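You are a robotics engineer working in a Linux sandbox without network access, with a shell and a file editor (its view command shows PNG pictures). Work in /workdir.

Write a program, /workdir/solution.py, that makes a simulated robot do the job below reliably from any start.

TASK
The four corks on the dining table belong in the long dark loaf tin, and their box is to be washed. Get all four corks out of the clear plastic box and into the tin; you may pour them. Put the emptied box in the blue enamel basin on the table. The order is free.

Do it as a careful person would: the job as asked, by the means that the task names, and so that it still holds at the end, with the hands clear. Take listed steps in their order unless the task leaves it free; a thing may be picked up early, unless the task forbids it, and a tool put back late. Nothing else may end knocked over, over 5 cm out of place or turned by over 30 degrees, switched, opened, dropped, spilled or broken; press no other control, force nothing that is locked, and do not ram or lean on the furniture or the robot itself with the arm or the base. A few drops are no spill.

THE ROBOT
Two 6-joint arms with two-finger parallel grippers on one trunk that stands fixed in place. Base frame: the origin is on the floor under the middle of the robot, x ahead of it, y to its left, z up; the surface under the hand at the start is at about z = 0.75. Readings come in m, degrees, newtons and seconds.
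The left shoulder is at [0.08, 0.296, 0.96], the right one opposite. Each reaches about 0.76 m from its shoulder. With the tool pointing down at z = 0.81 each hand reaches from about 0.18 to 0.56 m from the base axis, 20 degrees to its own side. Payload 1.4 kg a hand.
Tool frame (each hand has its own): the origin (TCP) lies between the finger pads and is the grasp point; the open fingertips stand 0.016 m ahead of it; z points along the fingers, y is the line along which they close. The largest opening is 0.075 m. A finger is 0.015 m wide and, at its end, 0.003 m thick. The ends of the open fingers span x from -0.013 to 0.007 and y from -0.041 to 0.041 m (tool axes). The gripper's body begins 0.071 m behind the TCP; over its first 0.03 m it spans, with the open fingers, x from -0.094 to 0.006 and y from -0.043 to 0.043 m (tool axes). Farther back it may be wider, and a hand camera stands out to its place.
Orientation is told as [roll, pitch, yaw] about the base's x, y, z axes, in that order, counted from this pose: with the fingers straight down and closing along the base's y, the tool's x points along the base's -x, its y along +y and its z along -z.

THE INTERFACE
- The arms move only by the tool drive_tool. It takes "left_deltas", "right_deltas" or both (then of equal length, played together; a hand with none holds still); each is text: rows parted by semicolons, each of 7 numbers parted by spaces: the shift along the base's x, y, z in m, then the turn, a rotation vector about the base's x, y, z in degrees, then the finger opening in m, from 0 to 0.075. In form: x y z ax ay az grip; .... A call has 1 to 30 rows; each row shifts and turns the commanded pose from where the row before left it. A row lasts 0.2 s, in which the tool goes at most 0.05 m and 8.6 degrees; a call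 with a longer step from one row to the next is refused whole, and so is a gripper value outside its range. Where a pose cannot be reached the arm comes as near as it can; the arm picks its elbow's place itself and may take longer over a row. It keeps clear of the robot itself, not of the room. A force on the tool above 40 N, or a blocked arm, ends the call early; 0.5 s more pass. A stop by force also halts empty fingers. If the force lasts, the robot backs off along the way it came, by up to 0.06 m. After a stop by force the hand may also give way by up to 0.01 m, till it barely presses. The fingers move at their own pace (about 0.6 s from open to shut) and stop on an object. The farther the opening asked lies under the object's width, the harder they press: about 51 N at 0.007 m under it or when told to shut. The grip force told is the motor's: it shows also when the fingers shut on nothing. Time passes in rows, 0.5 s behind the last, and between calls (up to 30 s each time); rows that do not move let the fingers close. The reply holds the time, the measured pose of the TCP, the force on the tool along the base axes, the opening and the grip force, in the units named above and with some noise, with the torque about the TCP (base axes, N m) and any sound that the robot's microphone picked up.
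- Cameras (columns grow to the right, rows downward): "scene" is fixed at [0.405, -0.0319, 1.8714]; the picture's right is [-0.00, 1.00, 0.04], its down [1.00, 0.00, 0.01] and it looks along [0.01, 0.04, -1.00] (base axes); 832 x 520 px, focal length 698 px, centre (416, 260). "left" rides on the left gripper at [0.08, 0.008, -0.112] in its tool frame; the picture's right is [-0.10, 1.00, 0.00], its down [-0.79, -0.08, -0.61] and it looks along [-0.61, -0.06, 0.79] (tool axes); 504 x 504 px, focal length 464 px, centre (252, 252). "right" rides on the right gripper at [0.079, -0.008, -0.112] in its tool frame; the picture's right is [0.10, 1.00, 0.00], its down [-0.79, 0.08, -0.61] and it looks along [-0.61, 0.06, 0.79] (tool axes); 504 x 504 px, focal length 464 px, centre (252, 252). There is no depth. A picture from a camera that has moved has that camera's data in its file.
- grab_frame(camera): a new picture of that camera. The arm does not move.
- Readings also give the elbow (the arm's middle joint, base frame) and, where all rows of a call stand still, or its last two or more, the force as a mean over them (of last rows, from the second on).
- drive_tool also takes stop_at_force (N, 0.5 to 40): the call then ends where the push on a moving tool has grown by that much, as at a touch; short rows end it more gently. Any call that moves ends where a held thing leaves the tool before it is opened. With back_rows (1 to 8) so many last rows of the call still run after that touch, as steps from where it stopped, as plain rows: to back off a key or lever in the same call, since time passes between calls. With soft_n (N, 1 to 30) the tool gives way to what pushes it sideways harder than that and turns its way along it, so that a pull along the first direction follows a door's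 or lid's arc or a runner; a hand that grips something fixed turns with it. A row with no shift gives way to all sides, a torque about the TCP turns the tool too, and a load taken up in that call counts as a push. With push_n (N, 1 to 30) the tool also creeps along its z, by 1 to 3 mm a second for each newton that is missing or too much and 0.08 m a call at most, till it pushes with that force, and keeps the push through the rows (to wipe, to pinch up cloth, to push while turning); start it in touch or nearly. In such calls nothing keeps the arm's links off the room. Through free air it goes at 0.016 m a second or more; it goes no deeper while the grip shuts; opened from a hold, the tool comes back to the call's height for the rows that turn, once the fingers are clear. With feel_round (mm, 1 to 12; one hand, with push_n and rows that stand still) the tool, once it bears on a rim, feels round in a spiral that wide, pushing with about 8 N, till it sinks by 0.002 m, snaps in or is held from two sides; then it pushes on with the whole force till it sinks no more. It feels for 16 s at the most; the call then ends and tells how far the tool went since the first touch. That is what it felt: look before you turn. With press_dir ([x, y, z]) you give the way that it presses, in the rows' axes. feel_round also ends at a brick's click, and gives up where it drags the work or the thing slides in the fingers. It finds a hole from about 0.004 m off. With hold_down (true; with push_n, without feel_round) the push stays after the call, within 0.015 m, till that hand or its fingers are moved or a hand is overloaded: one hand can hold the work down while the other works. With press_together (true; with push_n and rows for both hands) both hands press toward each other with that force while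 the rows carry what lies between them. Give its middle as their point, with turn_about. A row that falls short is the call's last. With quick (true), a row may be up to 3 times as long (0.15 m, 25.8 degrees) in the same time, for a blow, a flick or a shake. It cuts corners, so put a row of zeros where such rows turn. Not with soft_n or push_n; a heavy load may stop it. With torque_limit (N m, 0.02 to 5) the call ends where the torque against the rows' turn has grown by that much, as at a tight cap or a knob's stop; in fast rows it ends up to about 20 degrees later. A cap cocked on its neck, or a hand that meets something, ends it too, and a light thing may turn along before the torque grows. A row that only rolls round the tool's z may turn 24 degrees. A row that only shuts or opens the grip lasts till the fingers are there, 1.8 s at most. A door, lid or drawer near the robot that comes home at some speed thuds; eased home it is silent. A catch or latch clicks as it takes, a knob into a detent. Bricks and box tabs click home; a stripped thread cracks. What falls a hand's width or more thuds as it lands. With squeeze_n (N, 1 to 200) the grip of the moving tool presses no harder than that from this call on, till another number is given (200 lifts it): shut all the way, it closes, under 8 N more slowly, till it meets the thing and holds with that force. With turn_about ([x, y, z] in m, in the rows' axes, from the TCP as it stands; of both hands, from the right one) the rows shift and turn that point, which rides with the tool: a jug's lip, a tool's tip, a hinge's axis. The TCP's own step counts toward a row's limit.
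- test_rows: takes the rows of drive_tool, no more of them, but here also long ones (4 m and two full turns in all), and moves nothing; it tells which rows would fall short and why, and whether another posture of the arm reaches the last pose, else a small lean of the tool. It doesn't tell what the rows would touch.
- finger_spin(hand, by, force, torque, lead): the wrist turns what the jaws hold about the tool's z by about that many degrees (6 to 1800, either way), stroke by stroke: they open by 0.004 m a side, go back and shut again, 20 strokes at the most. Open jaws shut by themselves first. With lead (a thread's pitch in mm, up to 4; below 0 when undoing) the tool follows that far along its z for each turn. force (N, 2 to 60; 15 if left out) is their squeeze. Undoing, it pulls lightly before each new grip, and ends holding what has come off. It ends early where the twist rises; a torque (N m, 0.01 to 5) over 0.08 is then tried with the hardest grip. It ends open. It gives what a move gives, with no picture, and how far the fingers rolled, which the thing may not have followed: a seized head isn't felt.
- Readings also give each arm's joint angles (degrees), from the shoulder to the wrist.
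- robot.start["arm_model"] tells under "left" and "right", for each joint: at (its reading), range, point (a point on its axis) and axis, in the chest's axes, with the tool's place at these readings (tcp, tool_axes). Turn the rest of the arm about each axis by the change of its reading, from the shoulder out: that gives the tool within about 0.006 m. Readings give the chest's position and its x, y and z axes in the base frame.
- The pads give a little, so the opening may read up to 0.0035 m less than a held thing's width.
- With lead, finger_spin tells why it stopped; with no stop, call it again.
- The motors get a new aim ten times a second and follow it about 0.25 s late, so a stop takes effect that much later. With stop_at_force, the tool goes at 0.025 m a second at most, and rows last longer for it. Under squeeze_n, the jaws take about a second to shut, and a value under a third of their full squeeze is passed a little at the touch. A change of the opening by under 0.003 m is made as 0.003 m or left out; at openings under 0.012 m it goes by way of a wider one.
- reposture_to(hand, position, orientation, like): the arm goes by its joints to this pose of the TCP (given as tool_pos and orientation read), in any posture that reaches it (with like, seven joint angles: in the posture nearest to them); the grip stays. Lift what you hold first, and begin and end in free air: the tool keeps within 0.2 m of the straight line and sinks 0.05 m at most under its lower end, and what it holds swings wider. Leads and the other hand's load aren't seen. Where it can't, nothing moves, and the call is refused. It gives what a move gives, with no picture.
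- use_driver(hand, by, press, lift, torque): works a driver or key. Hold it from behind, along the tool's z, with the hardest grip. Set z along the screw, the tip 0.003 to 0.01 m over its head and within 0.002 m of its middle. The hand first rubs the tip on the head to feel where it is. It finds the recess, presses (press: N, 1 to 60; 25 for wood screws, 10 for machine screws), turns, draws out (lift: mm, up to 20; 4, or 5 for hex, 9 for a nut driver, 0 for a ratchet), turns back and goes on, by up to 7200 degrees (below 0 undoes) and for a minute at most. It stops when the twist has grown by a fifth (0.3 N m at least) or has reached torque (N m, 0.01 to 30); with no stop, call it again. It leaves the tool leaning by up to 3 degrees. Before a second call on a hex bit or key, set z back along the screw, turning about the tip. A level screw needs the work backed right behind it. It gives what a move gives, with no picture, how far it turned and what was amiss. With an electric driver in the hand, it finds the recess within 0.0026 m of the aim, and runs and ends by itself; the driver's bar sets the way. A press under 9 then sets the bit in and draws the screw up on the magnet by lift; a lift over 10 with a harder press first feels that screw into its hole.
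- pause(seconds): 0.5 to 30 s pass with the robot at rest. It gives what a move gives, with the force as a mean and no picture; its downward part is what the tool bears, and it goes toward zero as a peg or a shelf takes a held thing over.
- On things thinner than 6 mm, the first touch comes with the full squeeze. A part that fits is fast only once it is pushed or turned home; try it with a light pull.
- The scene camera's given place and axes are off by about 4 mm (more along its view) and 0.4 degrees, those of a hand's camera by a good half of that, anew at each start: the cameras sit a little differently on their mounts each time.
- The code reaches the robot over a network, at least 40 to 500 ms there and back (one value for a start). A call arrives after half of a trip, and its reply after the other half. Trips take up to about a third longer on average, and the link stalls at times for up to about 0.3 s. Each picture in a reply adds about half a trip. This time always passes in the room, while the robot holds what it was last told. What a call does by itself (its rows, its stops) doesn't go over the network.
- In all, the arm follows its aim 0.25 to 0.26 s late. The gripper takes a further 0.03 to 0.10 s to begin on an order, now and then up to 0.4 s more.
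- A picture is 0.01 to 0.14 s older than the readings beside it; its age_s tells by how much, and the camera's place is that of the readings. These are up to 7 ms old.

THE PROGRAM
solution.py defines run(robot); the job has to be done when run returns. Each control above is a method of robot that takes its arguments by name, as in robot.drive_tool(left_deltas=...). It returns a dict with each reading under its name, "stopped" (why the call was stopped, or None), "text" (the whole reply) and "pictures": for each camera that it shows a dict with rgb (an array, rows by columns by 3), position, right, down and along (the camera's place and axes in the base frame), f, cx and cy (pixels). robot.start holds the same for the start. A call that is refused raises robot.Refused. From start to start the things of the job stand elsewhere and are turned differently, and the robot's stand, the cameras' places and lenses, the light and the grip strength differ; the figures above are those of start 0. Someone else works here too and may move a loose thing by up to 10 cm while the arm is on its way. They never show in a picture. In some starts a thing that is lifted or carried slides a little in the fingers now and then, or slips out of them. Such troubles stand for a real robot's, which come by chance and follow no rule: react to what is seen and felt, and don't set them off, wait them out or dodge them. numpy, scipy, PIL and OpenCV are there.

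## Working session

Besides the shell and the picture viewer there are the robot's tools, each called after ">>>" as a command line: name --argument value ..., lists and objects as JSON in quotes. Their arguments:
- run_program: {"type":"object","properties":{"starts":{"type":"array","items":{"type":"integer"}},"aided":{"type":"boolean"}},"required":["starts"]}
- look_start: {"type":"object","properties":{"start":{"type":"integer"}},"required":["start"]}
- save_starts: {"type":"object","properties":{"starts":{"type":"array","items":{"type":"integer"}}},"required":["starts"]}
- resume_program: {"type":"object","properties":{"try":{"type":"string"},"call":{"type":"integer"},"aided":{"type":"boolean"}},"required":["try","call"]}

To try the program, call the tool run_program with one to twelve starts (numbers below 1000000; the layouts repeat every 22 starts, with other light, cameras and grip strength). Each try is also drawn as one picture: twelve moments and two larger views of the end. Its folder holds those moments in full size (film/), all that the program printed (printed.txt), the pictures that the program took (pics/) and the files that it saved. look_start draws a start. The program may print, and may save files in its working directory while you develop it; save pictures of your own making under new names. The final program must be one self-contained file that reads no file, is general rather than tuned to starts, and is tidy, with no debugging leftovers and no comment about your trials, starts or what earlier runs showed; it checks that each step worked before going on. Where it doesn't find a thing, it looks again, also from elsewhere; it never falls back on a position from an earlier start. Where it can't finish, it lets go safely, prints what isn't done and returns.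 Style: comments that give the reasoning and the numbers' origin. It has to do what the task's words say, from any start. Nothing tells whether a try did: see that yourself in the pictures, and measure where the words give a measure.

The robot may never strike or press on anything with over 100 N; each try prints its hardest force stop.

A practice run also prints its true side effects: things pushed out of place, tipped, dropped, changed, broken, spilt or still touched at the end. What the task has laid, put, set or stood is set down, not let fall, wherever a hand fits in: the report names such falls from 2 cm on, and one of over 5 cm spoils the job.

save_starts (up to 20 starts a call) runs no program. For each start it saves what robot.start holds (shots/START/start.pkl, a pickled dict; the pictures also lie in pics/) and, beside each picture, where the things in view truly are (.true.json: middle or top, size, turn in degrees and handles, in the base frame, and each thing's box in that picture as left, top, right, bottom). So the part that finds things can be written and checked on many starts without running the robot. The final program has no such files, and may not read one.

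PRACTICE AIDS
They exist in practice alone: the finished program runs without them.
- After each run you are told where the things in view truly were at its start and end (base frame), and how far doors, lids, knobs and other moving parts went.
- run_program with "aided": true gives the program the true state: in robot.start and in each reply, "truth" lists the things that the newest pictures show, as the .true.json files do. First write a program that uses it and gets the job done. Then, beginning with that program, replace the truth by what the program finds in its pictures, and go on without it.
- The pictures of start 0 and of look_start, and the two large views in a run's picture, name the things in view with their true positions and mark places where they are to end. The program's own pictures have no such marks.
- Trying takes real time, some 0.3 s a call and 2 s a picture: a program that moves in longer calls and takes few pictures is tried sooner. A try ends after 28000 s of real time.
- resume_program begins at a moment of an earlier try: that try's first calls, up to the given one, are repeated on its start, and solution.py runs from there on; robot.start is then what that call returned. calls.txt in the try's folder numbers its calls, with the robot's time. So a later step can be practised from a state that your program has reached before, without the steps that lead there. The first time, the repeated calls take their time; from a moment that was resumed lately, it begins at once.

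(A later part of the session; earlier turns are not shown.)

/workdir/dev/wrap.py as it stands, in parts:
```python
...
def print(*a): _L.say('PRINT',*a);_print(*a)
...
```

```bash
cd /workdir && md5sum dev/final_c.py solution.py && sed -n 520,1014p solution.py
```

```text
8fe98035132ef0699dcca676fb6b7c47  dev/final_c.py
8fe98035132ef0699dcca676fb6b7c47  solution.py
LAST_SAFE_TIP = 10              # up to this one of TIPS the wall still slopes back into the box
# How far the hand leans when it takes the box. From 60 degrees the wrist can make the whole tip;
# with much more the hand's camera would meet the table. For carrying, a lean only adds reach.
POUR_LEANS = (60,)
CARRY_LEANS = (30, 40, 50)
# Tipped askew by the first angle, the box gathers the corks to a stream 8 cm wide, but does not
# yet heap them up in its corner, from where the upper ones would fly too far. The second angle
# is less tidy, but reaches a tin that stands 6 cm farther off.
SPOUTS = (25, 55)
FLIGHT = 0.04                   # the corks pass the tin's rim 1.5 to 6 cm ahead of the lip
OVER_CORK = 0.008 * UP          # from a cork's middle to the tool: the fingertips clear the table
BETWEEN_ARMS = np.array([0.44, 0.04, RIM])      # well within the reach of both


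def pinch_point(grip):
    """The tool in the box's axes: 13 mm under the rim, so that the inner finger stays above the
    corks, and 10 mm past the wall's middle, so that the hand's camera clears the wall behind."""
    return np.array([0.01, -grip.side * (BOX.half[1] - 0.001), -0.013])


def hand_for(grip, box):
    return Pose(box.at + box.axes @ pinch_point(grip), box.axes @ leaning(0, grip.lean))


def box_held(grip):
    """Where the box is by the arm's readings."""
    axes = grip.arm.pose.axes @ leaning(0, grip.lean).T
    return Pose(grip.arm.pose.at - axes @ pinch_point(grip), axes)


def plan_pour(grip, start, tin, spouts=SPOUTS):
    """The cost and the poses, one for each of TIPS, of a pour into the middle of the tin.

    The stream fits the tin from any side. So the box's heading is free, and it is changed evenly
    during the pour as suits the wrist."""
    spout = turn(grip.side * spouts[0])[:, 0]
    # The middle of the stream, as far out as the box's leading corner.
    lip = spout * (outline(BOX, 0.002)[0] @ spout).max()
    headings = turn(np.arange(0, 360, 3))
    axes = headings @ turn(TIPS, np.cross(UP, spout))[:, None]
    # The lip sinks towards the tin's rim as the box's foot swings up; sag takes up to 2 cm more.
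    heights = 0.024 + (LIFT - 0.029) * np.maximum(np.cos(np.radians(TIPS)), 0)
    lips = tin.at - FLIGHT * headings @ spout + heights[:, None, None] * UP
    poses = hand_for(grip, Pose(lips - axes @ lip, axes))
    # The shakers, the highest things near the tin, stand about this much over its rim.
    strains = strain(grip.arm.room(poses, floor=RIM + 0.012))
    strains[0] = strain(grip.arm.room(grip.arm.route(start, part(poses, 0)))).max(0)
    choices = grid(np.arange(len(headings)), np.arange(-30, 31))    # first heading, its change
    columns = np.rint(choices[:, :1] + choices[:, 1:] * TIPS / TIPS[-1]).astype(int) % len(headings)
    rows = np.arange(len(TIPS))
    costs = strains[rows, columns].sum(-1) + 0.0003 * choices[:, 1] ** 2
    if costs.min() >= INFEASIBLE and spouts[1:]:
        cost, path = plan_pour(grip, start, tin, spouts[1:])
        return cost + 20, path      # dearer than any feasible pour at the first angle
    return costs.min(), part(poses, (rows, columns[costs.argmin()]))


def plan_putting(grip, start, spots, vessels):
    """For each spot (of the rim's middle), the cost and the pose of putting the box down there."""
    arm = grip.arm
    yaws = grip.yaw + np.arange(-90, 91, 10)
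    axes = np.broadcast_to(turn(yaws)[:, None], (len(yaws), len(spots), 3, 3))
    down = hand_for(grip, Pose(spots, axes))
    over = Pose(down.at * FLAT + start.at * UP, down.axes)
    costs = (strain(arm.room(down, vessels, opening=0.03))
             + strain(arm.room(arm.route(start, over))).max(0)
             + 0.00002 * (yaws[:, None] - grip.yaw) ** 2)
    return costs.min(0), part(down, (costs.argmin(0), np.arange(len(spots))))


def plan_reaching(arm, start, spots, opening, vessels, view, ignored=()):
    """The cost and the pose of reaching down to the best of some spots, to take or leave a cork."""
    index, yaws, leans = grid(range(len(spots)), np.arange(-180, 180, 10), (0, 10, 20, 30)).T
    down = Pose(spots[index], leaning(yaws, leans))
    over = Pose(down.at * FLAT + (RIM + HOVER) * UP, down.axes)
    # Things other than the vessels are known only by their outlines, and taken to be as high.
    hand = carried(down, np.concatenate([*fingers(opening), PALM, CAMERA, [[0, 0, 0]]]))
    aside = np.min([view.bare_round(hand, ignored),
                    *(np.abs(outside_by(place, hand)) for place in vessels)], 0)
    gaps = np.hypot(aside, np.maximum(hand[..., 2] - RIM, 0)).min(-1)
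    costs = (strain(arm.room(down, floor=TABLE - 0.01, opening=opening))
             + strain(arm.room(arm.route(start, over))).max(0)
             + 3 * np.exp(-gaps / 0.01) + 0.005 * leans)
    return costs.min(), part(down, costs.argmin())


# ---------------------------------------------------------------------------- the job

class Job:
    def __init__(self, robot):
        self.robot = robot
        self.arms = [Arm(robot, "right"), Arm(robot, "left")]
        self.held = None                # the Grip, while a hand holds the box
        self.cork_arm = None            # the arm that holds a cork
        self.overview = None            # the scene camera's view at the last survey
        self.lookalikes = None          # what looked like a cork while all four were in the box
        self.places = {}                # by shape
        self.corks = {BOX: 0, TIN: 0}
        self.strays = []                # the middles of corks that are in neither
        self.tries = Counter()          # by step
        self.alarms = Counter()         # by shape: how often it seemed gone from its place

    # ---- looking

    def look(self, camera="scene"):
        bodies = [body for arm in self.arms if camera in ("scene", arm.side)
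                  for body in arm.bodies(arm.pose, arm.opening, camera == arm.side)]
        if self.held:
            bodies.append(box_hull(box_held(self.held), 0.015))
        return View(self.robot.grab_frame(camera=camera)["pictures"][camera], bodies)

    def views(self):
        """The scene camera's view, and after that, as far as needed, views from each hand."""
        yield self.overview
        for arm in self.arms:
            # As high as the wrist can point the camera down from: in and back out, nearer.
            for reach, inward in ((0.33, -15), (0.33, 15), (0.33, 45), (0.22, 35), (0.22, 0)):
                heading = -inward * arm.outward
                at = arm.pivot * FLAT + turn(heading) @ [reach, 0, 1.02]
                arm.travel(Pose(at, leaning(heading, 10)), WIDE)
                yield self.look(arm.side)
            self.park(arm)

    def survey(self):
        """With the arms out of the way, find the vessels and account for the corks."""
        self.overview = self.look()
        self.places, self.corks, self.strays = {}, {BOX: 0, TIN: 0}, []
        for view in self.views():
            for shape in (BASIN, TIN, BOX):
                self.locate(shape, view)
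            if len(self.places) < 3:
                continue
            if self.lookalikes is None:
                spots = self.overview.cork_like(0.4)
                self.lookalikes = spots[outside_by(self.places[BOX], spots) > 0]
            if not self.corks[BOX]:
                self.strays = self.find_strays(view)
            if self.corks[BOX] or self.strays or self.corks[TIN] >= CORKS:
                break
        for arm in self.arms:
            self.park(arm)
        missing = [shape.name for shape in (BASIN, TIN, BOX) if shape not in self.places]
        if missing:
            raise Stuck("cannot find the " + " or the ".join(missing))

    def locate(self, shape, view):
        """Note where a view shows a vessel that has not been found yet, and the corks in it."""
        place = view.find(shape)
        if shape is BOX and BASIN in self.places:
            seated = view.find(BOX, self.places[BASIN].at + BASIN_SEAT * UP, plain=False)
            if seated.fit > place.fit or outside_by(self.places[BASIN], place.at) < 0:
                place = seated
        # Seen at a slant, the gleaming end of the tin can pass for the box.
        if place.fit < GOOD_FIT or (shape is BOX and TIN in self.places
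                                    and outside_by(self.places[TIN], place.at) < 0):
            return
        if shape is TIN:        # each view may show corks that the others hide
            self.corks[TIN] = max(self.corks[TIN], view.corks_in(place))
        if shape in self.places:
            return
        if view is not self.overview:
            # A hand's camera is good to 4 cm. Told where to look, the scene camera does better
            # even with a poor fit. That fit is kept to compare its later pictures with.
            closer = self.overview.find(shape, place.at, plain=False)
            view, place = ((self.overview, closer) if closer.fit > 0.45
                           else (view, place._replace(fit=0)))
        self.places[shape] = place
        if shape is BOX:
            self.corks[BOX] = view.corks_in(place)

    def find_strays(self, view):
        """Corks outside the vessels. A cork in the open scores over 0.9 and cutlery up to 0.8, so
        a clear one is believed even if a heap in the tin has been counted as all four."""
        strays, some_missing = [], self.corks[TIN] < CORKS
        for spot in view.cork_like(0.7 if some_missing else 0.85):
            on_rim = view.along_sight(spot, RIM + CORK_HEIGHT / 2)
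            gap = min(outside_by(place, spot) for place in self.places.values())
            # The tin's rim is 6 mm wide. A cork on the floor that the wall half hides shows at
            # least 8 mm inside the outline.
            if some_missing and abs(outside_by(self.places[TIN], on_rim) + 0.002) < 0.005:
                strays.append(on_rim)
            # A hand's camera is only asked about the strip that a vessel hides from above.
            elif (gap > 0 and (view is self.overview or gap < 0.05)
                  and distances(spot, self.lookalikes) > 0.025):
                strays.append(spot)
        return strays

    def follow(self, shape, view):
        """Whether the view shows a vessel away from its known place; if so, note the new one."""
        old = self.places[shape]
        new = view.find(shape, old.at, SHOVE)
        turned = abs(wrap(new.yaw - old.yaw, shape.symmetry))
        # A half hidden outline fits to about 5 mm and 4 degrees.
        moved = new.fit >= GOOD_FIT and (norm((new.at - old.at) * FLAT) > 0.01 or turned > 8)
        if moved:
            self.places[shape] = new
        return moved

    def has_moved(self, shape):
        """Look whether someone has moved a vessel. It is a setback if it is gone, or half hidden
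        at a new place."""
        view, old = self.look(), self.places[shape]
        if self.follow(shape, view):
            return True
        _, _, fit, seen = view.refine(shape, Pose(old.at, turn(old.yaw)), 0.003)
        # A mere scrap of outline between the arm's parts proves nothing either way. And a view
        # that misleads would do so every time, which must not use up all the tries.
        if seen > 0.2 and fit < 0.6 * old.fit * seen and self.alarms[shape] < TRIES // 2:
            self.alarms[shape] += 1
            raise Setback(f"the {shape.name} is no longer where it was")
        return False

    # ---- handling the box

    def park(self, arm):
        if norm(arm.aim.at - arm.rest.at) > 0.001:
            arm.rise(RIM + LIFT)
            arm.travel(arm.rest)

    def choose_grip(self, leans, onward):
        """The best arm and wall for taking the box and going on as onward(grip, start) costs."""
        box, others = self.places[BOX], (self.places[TIN], self.places[BASIN])
        rim = carried(Pose(box.at, turn(box.yaw)), outline(BOX, 0.02)[0])
        options = []
        for arm in self.arms:
            for quarter, side, lean in grid(range(4), (1, -1), leans):
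                grip = Grip(arm, box.yaw + 90 * quarter, side, lean)
                down = hand_for(grip, Pose(box.at, turn(grip.yaw)))
                up = shifted(down, LIFT * UP)
                start = arm.aim if arm.aim.at[2] > up.at[2] else up
                room = min(arm.room(down, others, TABLE - 0.01, STRADDLE),
                           arm.room(arm.route(start, up)).min())
                if room >= ENOUGH:
                    # The hand should leave the box in sight, in case someone moves it.
                    cover = self.overview.cover(arm.bodies(shifted(down, HOVER * UP), STRADDLE))
                    hidden = np.mean(self.overview.sample(np.float32(cover), rim[None]) > 0.5)
                    options.append((3 * strain(room) + 4 * hidden ** 2 + onward(grip, up), grip))
        cost, grip = min(options, key=lambda option: option[0], default=(np.inf, None))
        return grip if cost < INFEASIBLE else None

    def take_box(self, leans, onward):
        """Pinch a wall and lift the box. Returns the grip, or None if there is none that serves."""
        for _ in range(5):
            grip = self.choose_grip(leans, onward)
            if grip is None:
                return None
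            arm = grip.arm
            for other in self.arms:
                if other is not arm:
                    self.park(other)
            down = hand_for(grip, Pose(self.places[BOX].at, turn(grip.yaw)))
            arm.travel(shifted(down, LIFT * UP), STRADDLE)
            arm.drive(shifted(down, HOVER * UP))
            if not self.has_moved(BOX):
                missing = arm.settle(down.at)
                if not self.has_moved(BOX):
                    break
            arm.rise(down.at[2] + LIFT + 0.005)
        else:
            raise Setback("the box keeps moving")
        if norm(missing) > 0.008:
            raise Setback("a finger has landed on something")
        # In stages, so that the first finger to touch slides the box gently to the middle.
        arm.drive(grip=0.03, rest=1)
        arm.drive(grip=0.012, rest=1)
        arm.drive(grip=0.0, rest=2, squeeze_n=200)
        if not WALL[0] < arm.opening < WALL[1]:
            raise Setback("the fingers have not shut on the box's wall")
        self.held = grip
        arm.drive(shifted(down, LIFT * UP), pace=0.7)
        self.check_hold()
        return grip

    def holds_box(self):
        """Whether the box is still in the fingers, even if it hangs askew in a slack grip."""
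        return self.held is not None and self.held.arm.opening > WALL[0]

    def check_hold(self, firm=True):
        if not self.holds_box():
            raise Setback("the box has slipped out of the fingers")
        if firm and self.held.arm.opening > WALL[1]:
            raise Setback("the box has come loose in the fingers")

    def put_down(self, down):
        """Lower the box until it stands, and only then let go."""
        arm = self.held.arm
        arm.settle(down.at - 0.002 * UP)
        self.held = None
        arm.drive(grip=0.03, rest=3)
        arm.rise(RIM + LIFT)

    def plan_standing(self, grip, start, views):
        """The cost and pose of standing the box on bare table, as near between the arms as can be.
        Within 10 cm of its old place, bare ground can only be table, as the edge would show."""
        box, others = self.places[BOX], (self.places[TIN], self.places[BASIN])
        steps = np.arange(-3, 4) * 0.025
        spots = box.at * FLAT + grid(steps, steps, [RIM])
        own = [box_hull(Pose(box.at, turn(box.yaw)), 0.012)]
        bare = np.min([view.bare_round(spots, own) for view in views], 0)
        # A corner is 85 mm from the box's middle. The old place will do if no other is bare.
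        spots = spots[(bare > 0.095) | (norm((spots - box.at) * FLAT) < 0.001)]
        costs, poses = plan_putting(grip, start, spots, others)
        gaps = np.min([outside_by(other, spots) for other in others], 0) - BOX.half[0]
        costs += (5 * norm(spots - BETWEEN_ARMS) + 3 * np.exp(-gaps / 0.025)
                  + INFEASIBLE * (gaps < 0.005))
        return costs.min(), part(poses, costs.argmin())

    def stand_box(self):
        grip, views = self.held, [self.overview, self.look()]
        grip.arm.rise(RIM + LIFT - 0.02)
        for _ in range(3):
            _, down = self.plan_standing(grip, grip.arm.aim, views)
            grip.arm.travel(shifted(down, LIFT * UP))
            self.check_hold(firm=False)
            view = self.look()
            if not any([self.follow(TIN, view), self.follow(BASIN, view)]):
                break
        self.put_down(down)

    def bring_box_nearer(self):
        if self.take_box(CARRY_LEANS,
                         lambda *start: self.plan_standing(*start, [self.overview])[0]) is None:
            raise Stuck("neither hand can reach the box")
        self.stand_box()

    # ---- the steps

    def pour(self):
        grip = self.take_box(POUR_LEANS, lambda *start: plan_pour(*start, self.places[TIN])[0])
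        if grip is None:
            return self.bring_box_nearer()
        for _ in range(4):
            cost, path = plan_pour(grip, grip.arm.aim, self.places[TIN])
            if cost >= INFEASIBLE:
                raise Setback("the tin is out of reach with this grip")
            grip.arm.travel(part(path, 0))
            self.check_hold()
            if not self.has_moved(TIN) and self.tip(grip, path):
                break
        self.stand_box()

    def tip(self, grip, path):
        """Tip the box along the path and back. False if the tin was moved before any cork left."""
        arm = grip.arm
        try:
            arm.drive(part(path, slice(1, LAST_SAFE_TIP + 1)), rest=2)
            self.check_hold()
            if self.has_moved(TIN):
                return False
            # Slowly, so that the corks leave as soon as they slide, and at little speed.
            arm.drive(shifted(part(path, slice(LAST_SAFE_TIP, None)), arm.aim.at - arm.pose.at),
                      pace=0.2, rest=4)
            # Tugs of 24 mm a row act like 10 degrees more, and free any cork that still clings.
            tugs = np.multiply.outer([0.01, -0.014] * 4 + [0], box_held(grip).axes[:, 2])
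            arm.drive(Pose(arm.aim.at + tugs, np.stack([arm.aim.axes] * len(tugs))), rest=4)
            return True
        finally:
            reached = norm(rotation_between(arm.aim.axes, path.axes)).argmin()
            arm.drive(part(path, slice(reached, None, -1)))

    def plan_seating(self, grip, start):
        seat = self.places[BASIN].at + BASIN_SEAT * UP
        costs, poses = plan_putting(grip, start, seat[None], [self.places[TIN]])
        return costs[0], part(poses, 0)

    def box_to_basin(self):
        grip = self.take_box(CARRY_LEANS, lambda *start: self.plan_seating(*start)[0])
        if grip is None:
            return self.bring_box_nearer()
        arm = grip.arm
        for _ in range(4):
            cost, down = self.plan_seating(grip, arm.aim)
            if cost >= INFEASIBLE:
                raise Setback("the basin is out of reach with this grip")
            arm.travel(shifted(down, (LIFT - BASIN_SEAT) * UP))
            self.check_hold()
            if not self.has_moved(BASIN):
                return self.put_down(down)
        raise Setback("the basin keeps moving")

    def fetch_cork(self):
        """Pick up a cork that has bounced out, and set it down in the tin."""
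        cork = self.strays[self.tries[self.fetch_cork] % len(self.strays)]
        plans = []
        for arm in self.arms:
            cost, down = plan_reaching(arm, arm.aim, (cork + OVER_CORK)[None], STRADDLE,
                                       self.places.values(), self.overview,
                                       ignored=[cork + 1.8 * CORK_RADIUS * BALL])
            over = Pose(down.at * FLAT + (RIM + HOVER) * UP, down.axes)
            plans.append((cost + self.plan_leaving(arm, over)[0], arm, over))
        cost, arm, over = min(plans, key=lambda plan: plan[0])
        if cost >= INFEASIBLE:
            raise Setback("a cork lies out of reach")
        arm.travel(over, STRADDLE)
        # The hand's own camera shares the error of the readings, so that drops out from close by.
        for height in (0.08, 0.04):
            arm.settle(cork + OVER_CORK + height * UP)
            view = self.look(arm.side)
            spots = view.along_sight(view.cork_like(0.5), cork[2])
            if distances(cork, spots) > 0.04:
                raise Setback("the cork is no longer where it was")
            cork = spots[norm(spots - cork).argmin()]
        arm.settle(cork + OVER_CORK)
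        arm.drive(grip=0.0, rest=8, squeeze_n=20)
        self.cork_arm = arm
        if not self.holds_cork():
            raise Setback("the fingers have missed the cork")
        arm.rise(RIM + HOVER)
        self.leave_cork()

    def holds_cork(self):
        # A cork measures 24 to 42 mm, as it happens to be gripped; a slack grip reads 5 mm more.
        return self.cork_arm is not None and 0.018 < self.cork_arm.opening < 0.048

    def plan_leaving(self, arm, start):
        """The cost and pose of setting a cork down in a free part of the tin's floor."""
        tin = self.places[TIN]
        resting = tin.at + (0.004 + CORK_HEIGHT / 2 - HEIGHT) * UP + OVER_CORK
        spots = carried(Pose(resting, turn(tin.yaw)), grid(np.arange(-3, 4) * 0.02, [0], [0]))
        return plan_reaching(arm, start, spots, 0.045, [tin], self.overview)

    def leave_cork(self):
        arm = self.cork_arm
        for _ in range(4):
            if not self.holds_cork():
                raise Setback("the cork is not in the fingers")
            _, down = self.plan_leaving(arm, arm.aim)
            arm.travel(Pose(down.at * FLAT + (RIM + HOVER) * UP, down.axes))
            if not self.has_moved(TIN):
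                break
        arm.settle(down.at)
        self.cork_arm = None
        arm.drive(grip=0.045, rest=3)
        arm.rise(RIM + HOVER)

    # ---- the whole

    def free_hands(self):
        """Set down whatever a setback has left in a hand, and take both arms out of the way."""
        if self.holds_box():
            self.stand_box()
        if self.holds_cork():
            self.leave_cork()
        self.held = self.cork_arm = None
        for arm in self.arms:
            if arm.grip < 0.03:
                arm.drive(grip=0.03, rest=3)
            self.park(arm)

    def box_in_basin(self):
        return BOX in self.places and self.places[BOX].at[2] > RIM + BASIN_SEAT / 2

    def next_step(self):
        """The first step that is still needed and has not been tried too often, if any."""
        for step, needed in ((self.pour, self.corks[BOX]),
                             (self.box_to_basin, not self.corks[BOX] and not self.box_in_basin()),
                             (self.fetch_cork, self.strays)):
            if needed and self.tries[step] < TRIES:
                self.tries[step] += 1
                return step
        return None

    def undone(self):
        """What the last survey shows to be left of the job."""
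        left = []
        in_tin = min(self.corks[TIN], CORKS - self.corks[BOX] - len(self.strays))
        if in_tin < CORKS:
            left.append(f"only {max(in_tin, 0)} of the {CORKS} corks can be made out in the tin")
        if not self.box_in_basin():
            left.append("the box is not seen in the basin")
        if self.holds_box() or self.holds_cork():
            left.append("a hand could not set down what it holds")
        return left


def run(robot):
    job, stuck = Job(robot), False
    for _ in range(4 * TRIES):
        try:
            job.free_hands()
            if stuck:
                break
            job.survey()
            step = job.next_step()
            if step is None:
                break
            step()
        except (Setback, robot.Refused) as setback:
            print(f"Setback: {setback}.")
        except Stuck as reason:
            print(f"Giving up: {reason}.")
            stuck = True
    undone = job.undone()
    print("Not done: " + "; ".join(undone) + "." if undone
          else "Done: the corks are in the tin and the box is in the basin.")
```

>>> run_program --starts '[93000,93001,93002,93003,93004,93005,93006,93007,93008,93009]'

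```text
start 93000: the program ran to its end; ended at 121 s after 56 calls; force stops 0; side effects: none; picture: runs/031_start93000/film.png
truly, at the start (base frame, m): cork middle [0.45, 0.01, 0.768], turned 90.0 degrees; loaf tin middle [0.424, -0.242, 0.785], turned -122.0 degrees; cork middle [0.45, 0.07, 0.768], turned 90.0 degrees; cork middle [0.39, 0.01, 0.768], turned 90.0 degrees; cork middle [0.39, 0.07, 0.768], turned 90.0 degrees; food box middle [0.42, 0.04, 0.785], turned 90.0 degrees; enamel basin middle [0.44, 0.3, 0.786], turned 90.0 degrees; pepper shaker middle [0.6, -0.21, 0.792], turned 90.0 degrees
truly, at the end (base frame, m): cork middle [0.404, -0.274, 0.768], turned -25.0 degrees; loaf tin middle [0.424, -0.242, 0.785], turned -122.0 degrees; cork middle [0.438, -0.272, 0.768], turned -66.0 degrees; cork middle [0.384, -0.319, 0.768], turned 120.0 degrees; cork middle [0.409, -0.305, 0.768], turned -157.0 degrees; food box middle [0.445, 0.307, 0.809], turned 92.0 degrees; enamel basin middle [0.439, 0.302, 0.786], turned 88.0 degrees; napkin middle [0.36, -0.55, 0.752], its own corners [[0.436, -0.627, 0.751], [0.437, -0.62, 0.752], [0.432, -0.622, 0.753], [0.43, -0.623, 0.754]], 26% lying open; fork middle [0.5, -0.53, 0.752], turned 90.0 degrees
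Done: the corks are in the tin and the box is in the basin.

start 93001: the program ran to its end; ended at 112 s after 47 calls; force stops 0; side effects: none; picture: runs/031_start93001/film.png
truly, at the start (base frame, m): cork middle [0.55, 0.06, 0.768], turned 90.0 degrees; loaf tin middle [0.46, -0.287, 0.785], turned 177.0 degrees; cork middle [0.55, 0.12, 0.768], turned 90.0 degrees; cork middle [0.49, 0.06, 0.768], turned 90.0 degrees; cork middle [0.49, 0.12, 0.768], turned 90.0 degrees; food box middle [0.52, 0.09, 0.785], turned 90.0 degrees; enamel basin middle [0.54, 0.35, 0.786], turned 90.0 degrees
truly, at the end (base frame, m): cork middle [0.471, -0.312, 0.768], turned 10.0 degrees; loaf tin middle [0.46, -0.287, 0.785], turned 177.0 degrees; cork middle [0.366, -0.304, 0.768], turned 74.0 degrees; cork middle [0.521, -0.317, 0.768], turned 123.0 degrees; cork middle [0.454, -0.283, 0.768], turned 18.0 degrees; food box middle [0.55, 0.35, 0.809], turned 86.0 degrees; enamel basin middle [0.54, 0.35, 0.786], turned 90.0 degrees; napkin middle [0.46, -0.5, 0.752], its own corners [[0.536, -0.577, 0.751], [0.537, -0.57, 0.752], [0.532, -0.572, 0.753], [0.53, -0.573, 0.754]], 26% lying open
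Done: the corks are in the tin and the box is in the basin.

start 93002: the program ran to its end; ended at 132 s after 52 calls; force stops 0; side effects: none; picture: runs/031_start93002/film.png
truly, at the start (base frame, m): cork middle [0.5, -0.04, 0.768], turned 90.0 degrees; loaf tin middle [0.409, -0.361, 0.785], turned -60.0 degrees; cork middle [0.5, 0.02, 0.768], turned 90.0 degrees; cork middle [0.44, -0.04, 0.768], turned 90.0 degrees; cork middle [0.44, 0.02, 0.768], turned 90.0 degrees; food box middle [0.47, -0.01, 0.785], turned 90.0 degrees; enamel basin middle [0.49, 0.25, 0.786], turned 90.0 degrees; pepper shaker middle [0.65, -0.26, 0.792], turned 90.0 degrees
truly, at the end (base frame, m): cork middle [0.438, -0.393, 0.768], turned 152.0 degrees; loaf tin middle [0.409, -0.361, 0.785], turned -60.0 degrees; cork middle [0.366, -0.353, 0.768], turned 22.0 degrees; cork middle [0.436, -0.453, 0.768], turned -59.0 degrees; cork middle [0.469, -0.405, 0.768], turned 166.0 degrees; food box middle [0.489, 0.249, 0.809], turned 88.0 degrees; enamel basin middle [0.49, 0.25, 0.786], turned 90.0 degrees; napkin middle [0.41, -0.6, 0.752], its own corners [[0.486, -0.677, 0.751], [0.487, -0.67, 0.752], [0.482, -0.672, 0.753], [0.48, -0.673, 0.754]], 26% lying open; fork middle [0.55, -0.58, 0.752], turned 90.0 degrees
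Done: the corks are in the tin and the box is in the basin.

start 93003: the program ran to its end; ended at 117 s after 48 calls; force stops 0; side effects: none; picture: runs/031_start93003/film.png
truly, at the start (base frame, m): cork middle [0.45, 0.01, 0.768], turned 90.0 degrees; loaf tin middle [0.413, -0.2, 0.785], turned 52.0 degrees; cork middle [0.45, 0.07, 0.768], turned 90.0 degrees; cork middle [0.39, 0.01, 0.768], turned 90.0 degrees; cork middle [0.39, 0.07, 0.768], turned 90.0 degrees; food box middle [0.42, 0.04, 0.785], turned 90.0 degrees; enamel basin middle [0.44, 0.3, 0.786], turned 90.0 degrees; pepper shaker middle [0.6, -0.21, 0.792], turned 90.0 degrees; salt shaker middle [0.6, -0.27, 0.792], turned 90.0 degrees
truly, at the end (base frame, m): cork middle [0.416, -0.2, 0.768], turned -70.0 degrees; loaf tin middle [0.413, -0.2, 0.785], turned 52.0 degrees; cork middle [0.379, -0.199, 0.768], turned 148.0 degrees; cork middle [0.349, -0.264, 0.768], turned -27.0 degrees; cork middle [0.397, -0.265, 0.768], turned -114.0 degrees; food box middle [0.439, 0.305, 0.809], turned 103.0 degrees; enamel basin middle [0.44, 0.3, 0.786], turned 90.0 degrees; napkin middle [0.36, -0.55, 0.752], its own corners [[0.436, -0.627, 0.751], [0.437, -0.62, 0.752], [0.432, -0.622, 0.753], [0.43, -0.623, 0.754]], 26% lying open; fork middle [0.5, -0.53, 0.752], turned 90.0 degrees
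Done: the corks are in the tin and the box is in the basin.

start 93004: the program ran to its end; ended at 108 s after 50 calls; force stops 0; side effects: none; picture: runs/031_start93004/film.png
truly, at the start (base frame, m): cork middle [0.5, 0.06, 0.768], turned 90.0 degrees; loaf tin middle [0.363, -0.153, 0.785], turned -122.0 degrees; cork middle [0.5, 0.12, 0.768], turned 90.0 degrees; cork middle [0.44, 0.06, 0.768], turned 90.0 degrees; cork middle [0.44, 0.12, 0.768], turned 90.0 degrees; food box middle [0.47, 0.09, 0.785], turned 90.0 degrees; enamel basin middle [0.49, 0.35, 0.786], turned 90.0 degrees
truly, at the end (base frame, m): cork middle [0.353, -0.183, 0.768], turned -93.0 degrees; loaf tin middle [0.346, -0.147, 0.785], turned -129.0 degrees; cork middle [0.272, -0.192, 0.768], turned 79.0 degrees; cork middle [0.3, -0.178, 0.768], turned 11.0 degrees; cork middle [0.296, -0.217, 0.768], turned -133.0 degrees; food box middle [0.488, 0.342, 0.809], turned 92.0 degrees; enamel basin middle [0.49, 0.35, 0.786], turned 90.0 degrees; napkin middle [0.41, -0.5, 0.752], its own corners [[0.486, -0.577, 0.751], [0.487, -0.57, 0.752], [0.482, -0.572, 0.753], [0.48, -0.573, 0.754]], 26% lying open; fork middle [0.55, -0.48, 0.752], turned 90.0 degrees
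Done: the corks are in the tin and the box is in the basin.

start 93005: the program ran to its end; ended at 104 s after 49 calls; force stops 0; side effects: none; picture: runs/031_start93005/film.png
truly, at the start (base frame, m): cork middle [0.45, 0.01, 0.768], turned 90.0 degrees; loaf tin middle [0.442, -0.18, 0.785], turned 100.0 degrees; cork middle [0.45, 0.07, 0.768], turned 90.0 degrees; cork middle [0.39, 0.01, 0.768], turned 90.0 degrees; cork middle [0.39, 0.07, 0.768], turned 90.0 degrees; food box middle [0.42, 0.04, 0.785], turned 90.0 degrees; enamel basin middle [0.44, 0.3, 0.786], turned 90.0 degrees; pepper shaker middle [0.6, -0.21, 0.792], turned 90.0 degrees; salt shaker middle [0.6, -0.27, 0.792], turned 90.0 degrees
truly, at the end (base frame, m): cork middle [0.441, -0.22, 0.768], turned -66.0 degrees; loaf tin middle [0.442, -0.18, 0.785], turned 100.0 degrees; cork middle [0.476, -0.201, 0.768], turned -98.0 degrees; cork middle [0.428, -0.259, 0.768], turned -62.0 degrees; cork middle [0.49, -0.263, 0.774], turned 102.0 degrees; food box middle [0.445, 0.296, 0.809], turned 112.0 degrees; enamel basin middle [0.441, 0.297, 0.786], turned 93.0 degrees; napkin middle [0.36, -0.55, 0.752], its own corners [[0.436, -0.627, 0.751], [0.437, -0.62, 0.752], [0.431, -0.622, 0.753], [0.43, -0.623, 0.754]], 26% lying open; fork middle [0.5, -0.53, 0.752], turned 90.0 degrees
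Done: the corks are in the tin and the box is in the basin.

start 93006: the program ran to its end; ended at 112 s after 47 calls; force stops 0; side effects: none; picture: runs/031_start93006/film.png
truly, at the start (base frame, m): cork middle [0.45, 0.06, 0.768], turned 90.0 degrees; loaf tin middle [0.316, -0.163, 0.785], turned 128.0 degrees; cork middle [0.45, 0.12, 0.768], turned 90.0 degrees; cork middle [0.39, 0.06, 0.768], turned 90.0 degrees; cork middle [0.39, 0.12, 0.768], turned 90.0 degrees; food box middle [0.42, 0.09, 0.785], turned 90.0 degrees; enamel basin middle [0.44, 0.35, 0.786], turned 90.0 degrees; pepper shaker middle [0.6, -0.16, 0.792], turned 90.0 degrees; salt shaker middle [0.6, -0.22, 0.792], turned 90.0 degrees
truly, at the end (base frame, m): cork middle [0.298, -0.102, 0.768], turned -53.0 degrees; loaf tin middle [0.316, -0.163, 0.785], turned 128.0 degrees; cork middle [0.334, -0.147, 0.768], turned -59.0 degrees; cork middle [0.247, -0.105, 0.768], turned -79.0 degrees; cork middle [0.277, -0.128, 0.768], turned 9.0 degrees; food box middle [0.442, 0.358, 0.809], turned 88.0 degrees; enamel basin middle [0.44, 0.35, 0.786], turned 90.0 degrees; napkin middle [0.36, -0.5, 0.752], its own corners [[0.436, -0.577, 0.751], [0.437, -0.57, 0.752], [0.431, -0.572, 0.753], [0.43, -0.573, 0.754]], 26% lying open; fork middle [0.5, -0.48, 0.752], turned 90.0 degrees
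Done: the corks are in the tin and the box is in the basin.

start 93007: the program ran to its end; ended at 127 s after 56 calls; force stops 0; side effects: none; picture: runs/031_start93007/film.png
truly, at the start (base frame, m): cork middle [0.5, 0.06, 0.768], turned 90.0 degrees; loaf tin middle [0.393, -0.139, 0.785], turned -96.0 degrees; cork middle [0.5, 0.12, 0.768], turned 90.0 degrees; cork middle [0.44, 0.06, 0.768], turned 90.0 degrees; cork middle [0.44, 0.12, 0.768], turned 90.0 degrees; food box middle [0.47, 0.09, 0.785], turned 90.0 degrees; enamel basin middle [0.49, 0.35, 0.786], turned 90.0 degrees
truly, at the end (base frame, m): cork middle [0.371, -0.048, 0.768], turned 10.0 degrees; loaf tin middle [0.393, -0.139, 0.785], turned -96.0 degrees; cork middle [0.428, -0.06, 0.768], turned 5.0 degrees; cork middle [0.427, -0.138, 0.768], turned -8.0 degrees; cork middle [0.371, -0.076, 0.768], turned 58.0 degrees; food box middle [0.487, 0.346, 0.809], turned 69.0 degrees; enamel basin middle [0.49, 0.35, 0.786], turned 90.0 degrees; napkin middle [0.41, -0.5, 0.752], its own corners [[0.486, -0.577, 0.751], [0.487, -0.57, 0.752], [0.481, -0.572, 0.753], [0.48, -0.573, 0.754]], 26% lying open; fork middle [0.55, -0.48, 0.752], turned 90.0 degrees
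Setback: a finger has landed on something.
Done: the corks are in the tin and the box is in the basin.

start 93008: the program ran to its end; ended at 126 s after 46 calls; force stops 0; side effects: none; picture: runs/031_start93008/film.png
truly, at the start (base frame, m): cork middle [0.55, 0.01, 0.768], turned 90.0 degrees; loaf tin middle [0.426, -0.284, 0.785], turned -13.0 degrees; cork middle [0.55, 0.07, 0.768], turned 90.0 degrees; cork middle [0.49, 0.01, 0.768], turned 90.0 degrees; cork middle [0.49, 0.07, 0.768], turned 90.0 degrees; food box middle [0.52, 0.04, 0.785], turned 90.0 degrees; enamel basin middle [0.54, 0.3, 0.786], turned 90.0 degrees
truly, at the end (base frame, m): cork middle [0.43, -0.314, 0.768], turned 152.0 degrees; loaf tin middle [0.426, -0.284, 0.785], turned -13.0 degrees; cork middle [0.4, -0.305, 0.768], turned 97.0 degrees; cork middle [0.441, -0.28, 0.768], turned -54.0 degrees; cork middle [0.505, -0.314, 0.768], turned 123.0 degrees; food box middle [0.539, 0.301, 0.809], turned 89.0 degrees; enamel basin middle [0.54, 0.3, 0.786], turned 90.0 degrees; napkin middle [0.46, -0.55, 0.752], its own corners [[0.536, -0.627, 0.751], [0.537, -0.62, 0.752], [0.531, -0.622, 0.753], [0.53, -0.623, 0.754]], 26% lying open
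Done: the corks are in the tin and the box is in the basin.

start 93009: the program ran to its end; ended at 104 s after 47 calls; force stops 0; side effects: none; picture: runs/031_start93009/film.png
truly, at the start (base frame, m): cork middle [0.45, 0.06, 0.768], turned 90.0 degrees; loaf tin middle [0.382, -0.221, 0.785], turned 62.0 degrees; cork middle [0.45, 0.12, 0.768], turned 90.0 degrees; cork middle [0.39, 0.06, 0.768], turned 90.0 degrees; cork middle [0.39, 0.12, 0.768], turned 90.0 degrees; food box middle [0.42, 0.09, 0.785], turned 90.0 degrees; enamel basin middle [0.44, 0.35, 0.786], turned 90.0 degrees; pepper shaker middle [0.6, -0.16, 0.792], turned 90.0 degrees; salt shaker middle [0.6, -0.22, 0.792], turned 90.0 degrees
truly, at the end (base frame, m): cork middle [0.447, -0.154, 0.768], turned -21.0 degrees; loaf tin middle [0.382, -0.221, 0.785], turned 62.0 degrees; cork middle [0.409, -0.243, 0.768], turned 137.0 degrees; cork middle [0.404, -0.139, 0.768], turned -123.0 degrees; cork middle [0.397, -0.174, 0.768], turned 67.0 degrees; food box middle [0.439, 0.356, 0.809], turned 90.0 degrees; enamel basin middle [0.44, 0.35, 0.786], turned 90.0 degrees; napkin middle [0.36, -0.5, 0.752], its own corners [[0.436, -0.577, 0.751], [0.437, -0.57, 0.752], [0.431, -0.572, 0.753], [0.43, -0.573, 0.754]], 26% lying open; fork middle [0.5, -0.48, 0.752], turned 90.0 degrees
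Done: the corks are in the tin and the box is in the basin.
```

```bash
cd /workdir && python - <<'E'
import numpy as np
D={
93000:((0.424,-0.242,-122),[(0.404,-0.274),(0.438,-0.272),(0.384,-0.319),(0.409,-0.305)],(0.445,0.307),(0.439,0.302)),
93001:((0.46,-0.287,177),[(0.471,-0.312),(0.366,-0.304),(0.521,-0.317),(0.454,-0.283)],(0.55,0.35),(0.54,0.35)),
93002:((0.409,-0.361,-60),[(0.438,-0.393),(0.366,-0.353),(0.436,-0.453),(0.469,-0.405)],(0.489,0.249),(0.49,0.25)),
93003:((0.413,-0.2,52),[(0.416,-0.2),(0.379,-0.199),(0.349,-0.264),(0.397,-0.265)],(0.439,0.305),(0.44,0.3)),
93004:((0.346,-0.147,-129),[(0.353,-0.183),(0.272,-0.192),(0.3,-0.178),(0.296,-0.217)],(0.488,0.342),(0.49,0.35)),
93005:((0.442,-0.18,100),[(0.441,-0.22),(0.476,-0.201),(0.428,-0.259),(0.49,-0.263)],(0.445,0.296),(0.441,0.297)),
93006:((0.316,-0.163,128),[(0.298,-0.102),(0.334,-0.147),(0.247,-0.105),(0.277,-0.128)],(0.442,0.358),(0.44,0.35)),
93007:((0.393,-0.139,-96),[(0.371,-0.048),(0.428,-0.06),(0.427,-0.138),(0.371,-0.076)],(0.487,0.346),(0.49,0.35)),
93008:((0.426,-0.284,-13),[(0.43,-0.314),(0.4,-0.305),(0.441,-0.28),(0.505,-0.314)],(0.539,0.301),(0.54,0.3)),
93009:((0.382,-0.221,62),[(0.447,-0.154),(0.409,-0.243),(0.404,-0.139),(0.397,-0.174)],(0.439,0.356),(0.44,0.35)),
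}
for s,((x,y,a),c,b,ba) in D.items():
    a=np.radians(a);R=np.array([[np.cos(a),-np.sin(a)],[np.sin(a),np.cos(a)]])
    l=np.abs((np.array(c)-[x,y])@R)
    print(s,'corks max along/across %.3f %.3f'%tuple(l.max(0)),'inside' if (l<[0.115,0.055]).all() else 'OUT','box off basin centre %.3f'%np.hypot(b[0]-ba[0],b[1]-ba[1]))
E
cut -c1-230 runs/031_start93007/calls.txt | head -60; ls runs/031_start93004 runs/031_start93004/pics
```

```text
93000 corks max along/across 0.086 0.028 inside box off basin centre 0.008
93001 corks max along/across 0.093 0.027 inside box off basin centre 0.010
93002 corks max along/across 0.093 0.033 inside box off basin centre 0.001
93003 corks max along/across 0.090 0.027 inside box off basin centre 0.005
93004 corks max along/across 0.086 0.029 inside box off basin centre 0.008
93005 corks max along/across 0.090 0.033 inside box off basin centre 0.004
93006 corks max along/across 0.088 0.024 inside box off basin centre 0.008
93007 corks max along/across 0.088 0.034 inside box off basin centre 0.005
93008 corks max along/across 0.084 0.028 inside box off basin centre 0.001
93009 corks max along/across 0.090 0.034 inside box off basin centre 0.006
1 4.8 s drive_tool
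2 9.6 s drive_tool
3 9.7 s grab_frame
4 18.4 s drive_tool
5 19.6 s drive_tool
6 20.8 s drive_tool
7 20.9 s grab_frame
8 23.1 s drive_tool
9 23.2 s grab_frame
10 24.6 s drive_tool
11 25.8 s drive_tool
12 27.2 s drive_tool
13 29.2 s drive_tool
14 34.1 s drive_tool
15 34.1 s grab_frame
16 37.8 s drive_tool
17 37.9 s grab_frame
18 44.8 s drive_tool
19 46.6 s drive_tool
20 49.8 s drive_tool
21 54.6 s drive_tool
22 54.7 s grab_frame
23 59.7 s drive_tool
24 59.8 s grab_frame
25 62.5 s drive_tool
26 64.2 s drive_tool
27 66.4 s drive_tool
28 73.0 s drive_tool
29 74.2 s drive_tool
30 74.3 s grab_frame
31 82.0 s drive_tool
32 83.2 s drive_tool
33 83.3 s grab_frame
34 85.5 s drive_tool
35 86.5 s drive_tool
36 86.6 s grab_frame
37 89.0 s drive_tool
38 95.0 s drive_tool
39 95.1 s grab_frame
40 103.1 s drive_tool
41 104.3 s drive_tool
42 104.4 s grab_frame
43 106.7 s drive_tool
44 106.8 s grab_frame
45 108.2 s drive_tool
46 109.4 s drive_tool
47 110.8 s drive_tool
48 112.8 s drive_tool
49 115.6 s drive_tool
50 115.7 s grab_frame
51 117.8 s drive_tool
52 119.0 s drive_tool
53 120.6 s drive_tool
54 122.4 s drive_tool
55 127.2 s drive_tool
56 127.3 s grab_frame
runs/031_start93004:
calls.txt
film
film.png
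pics
printed.txt
solution.py

runs/031_start93004/pics:
000_left.json
000_left.png
000_right.json
000_right.png
000_scene.json
000_scene.png
004_scene.json
004_scene.png
009_scene.json
009_scene.png
011_scene.json
011_scene.png
018_scene.json
018_scene.png
020_scene.json
020_scene.png
027_scene.json
027_scene.png
029_scene.json
029_scene.png
031_scene.json
031_scene.png
040_scene.json
040_scene.png
044_scene.json
044_scene.png
046_scene.json
046_scene.png
053_scene.json
053_scene.png
061_scene.json
061_scene.png
```

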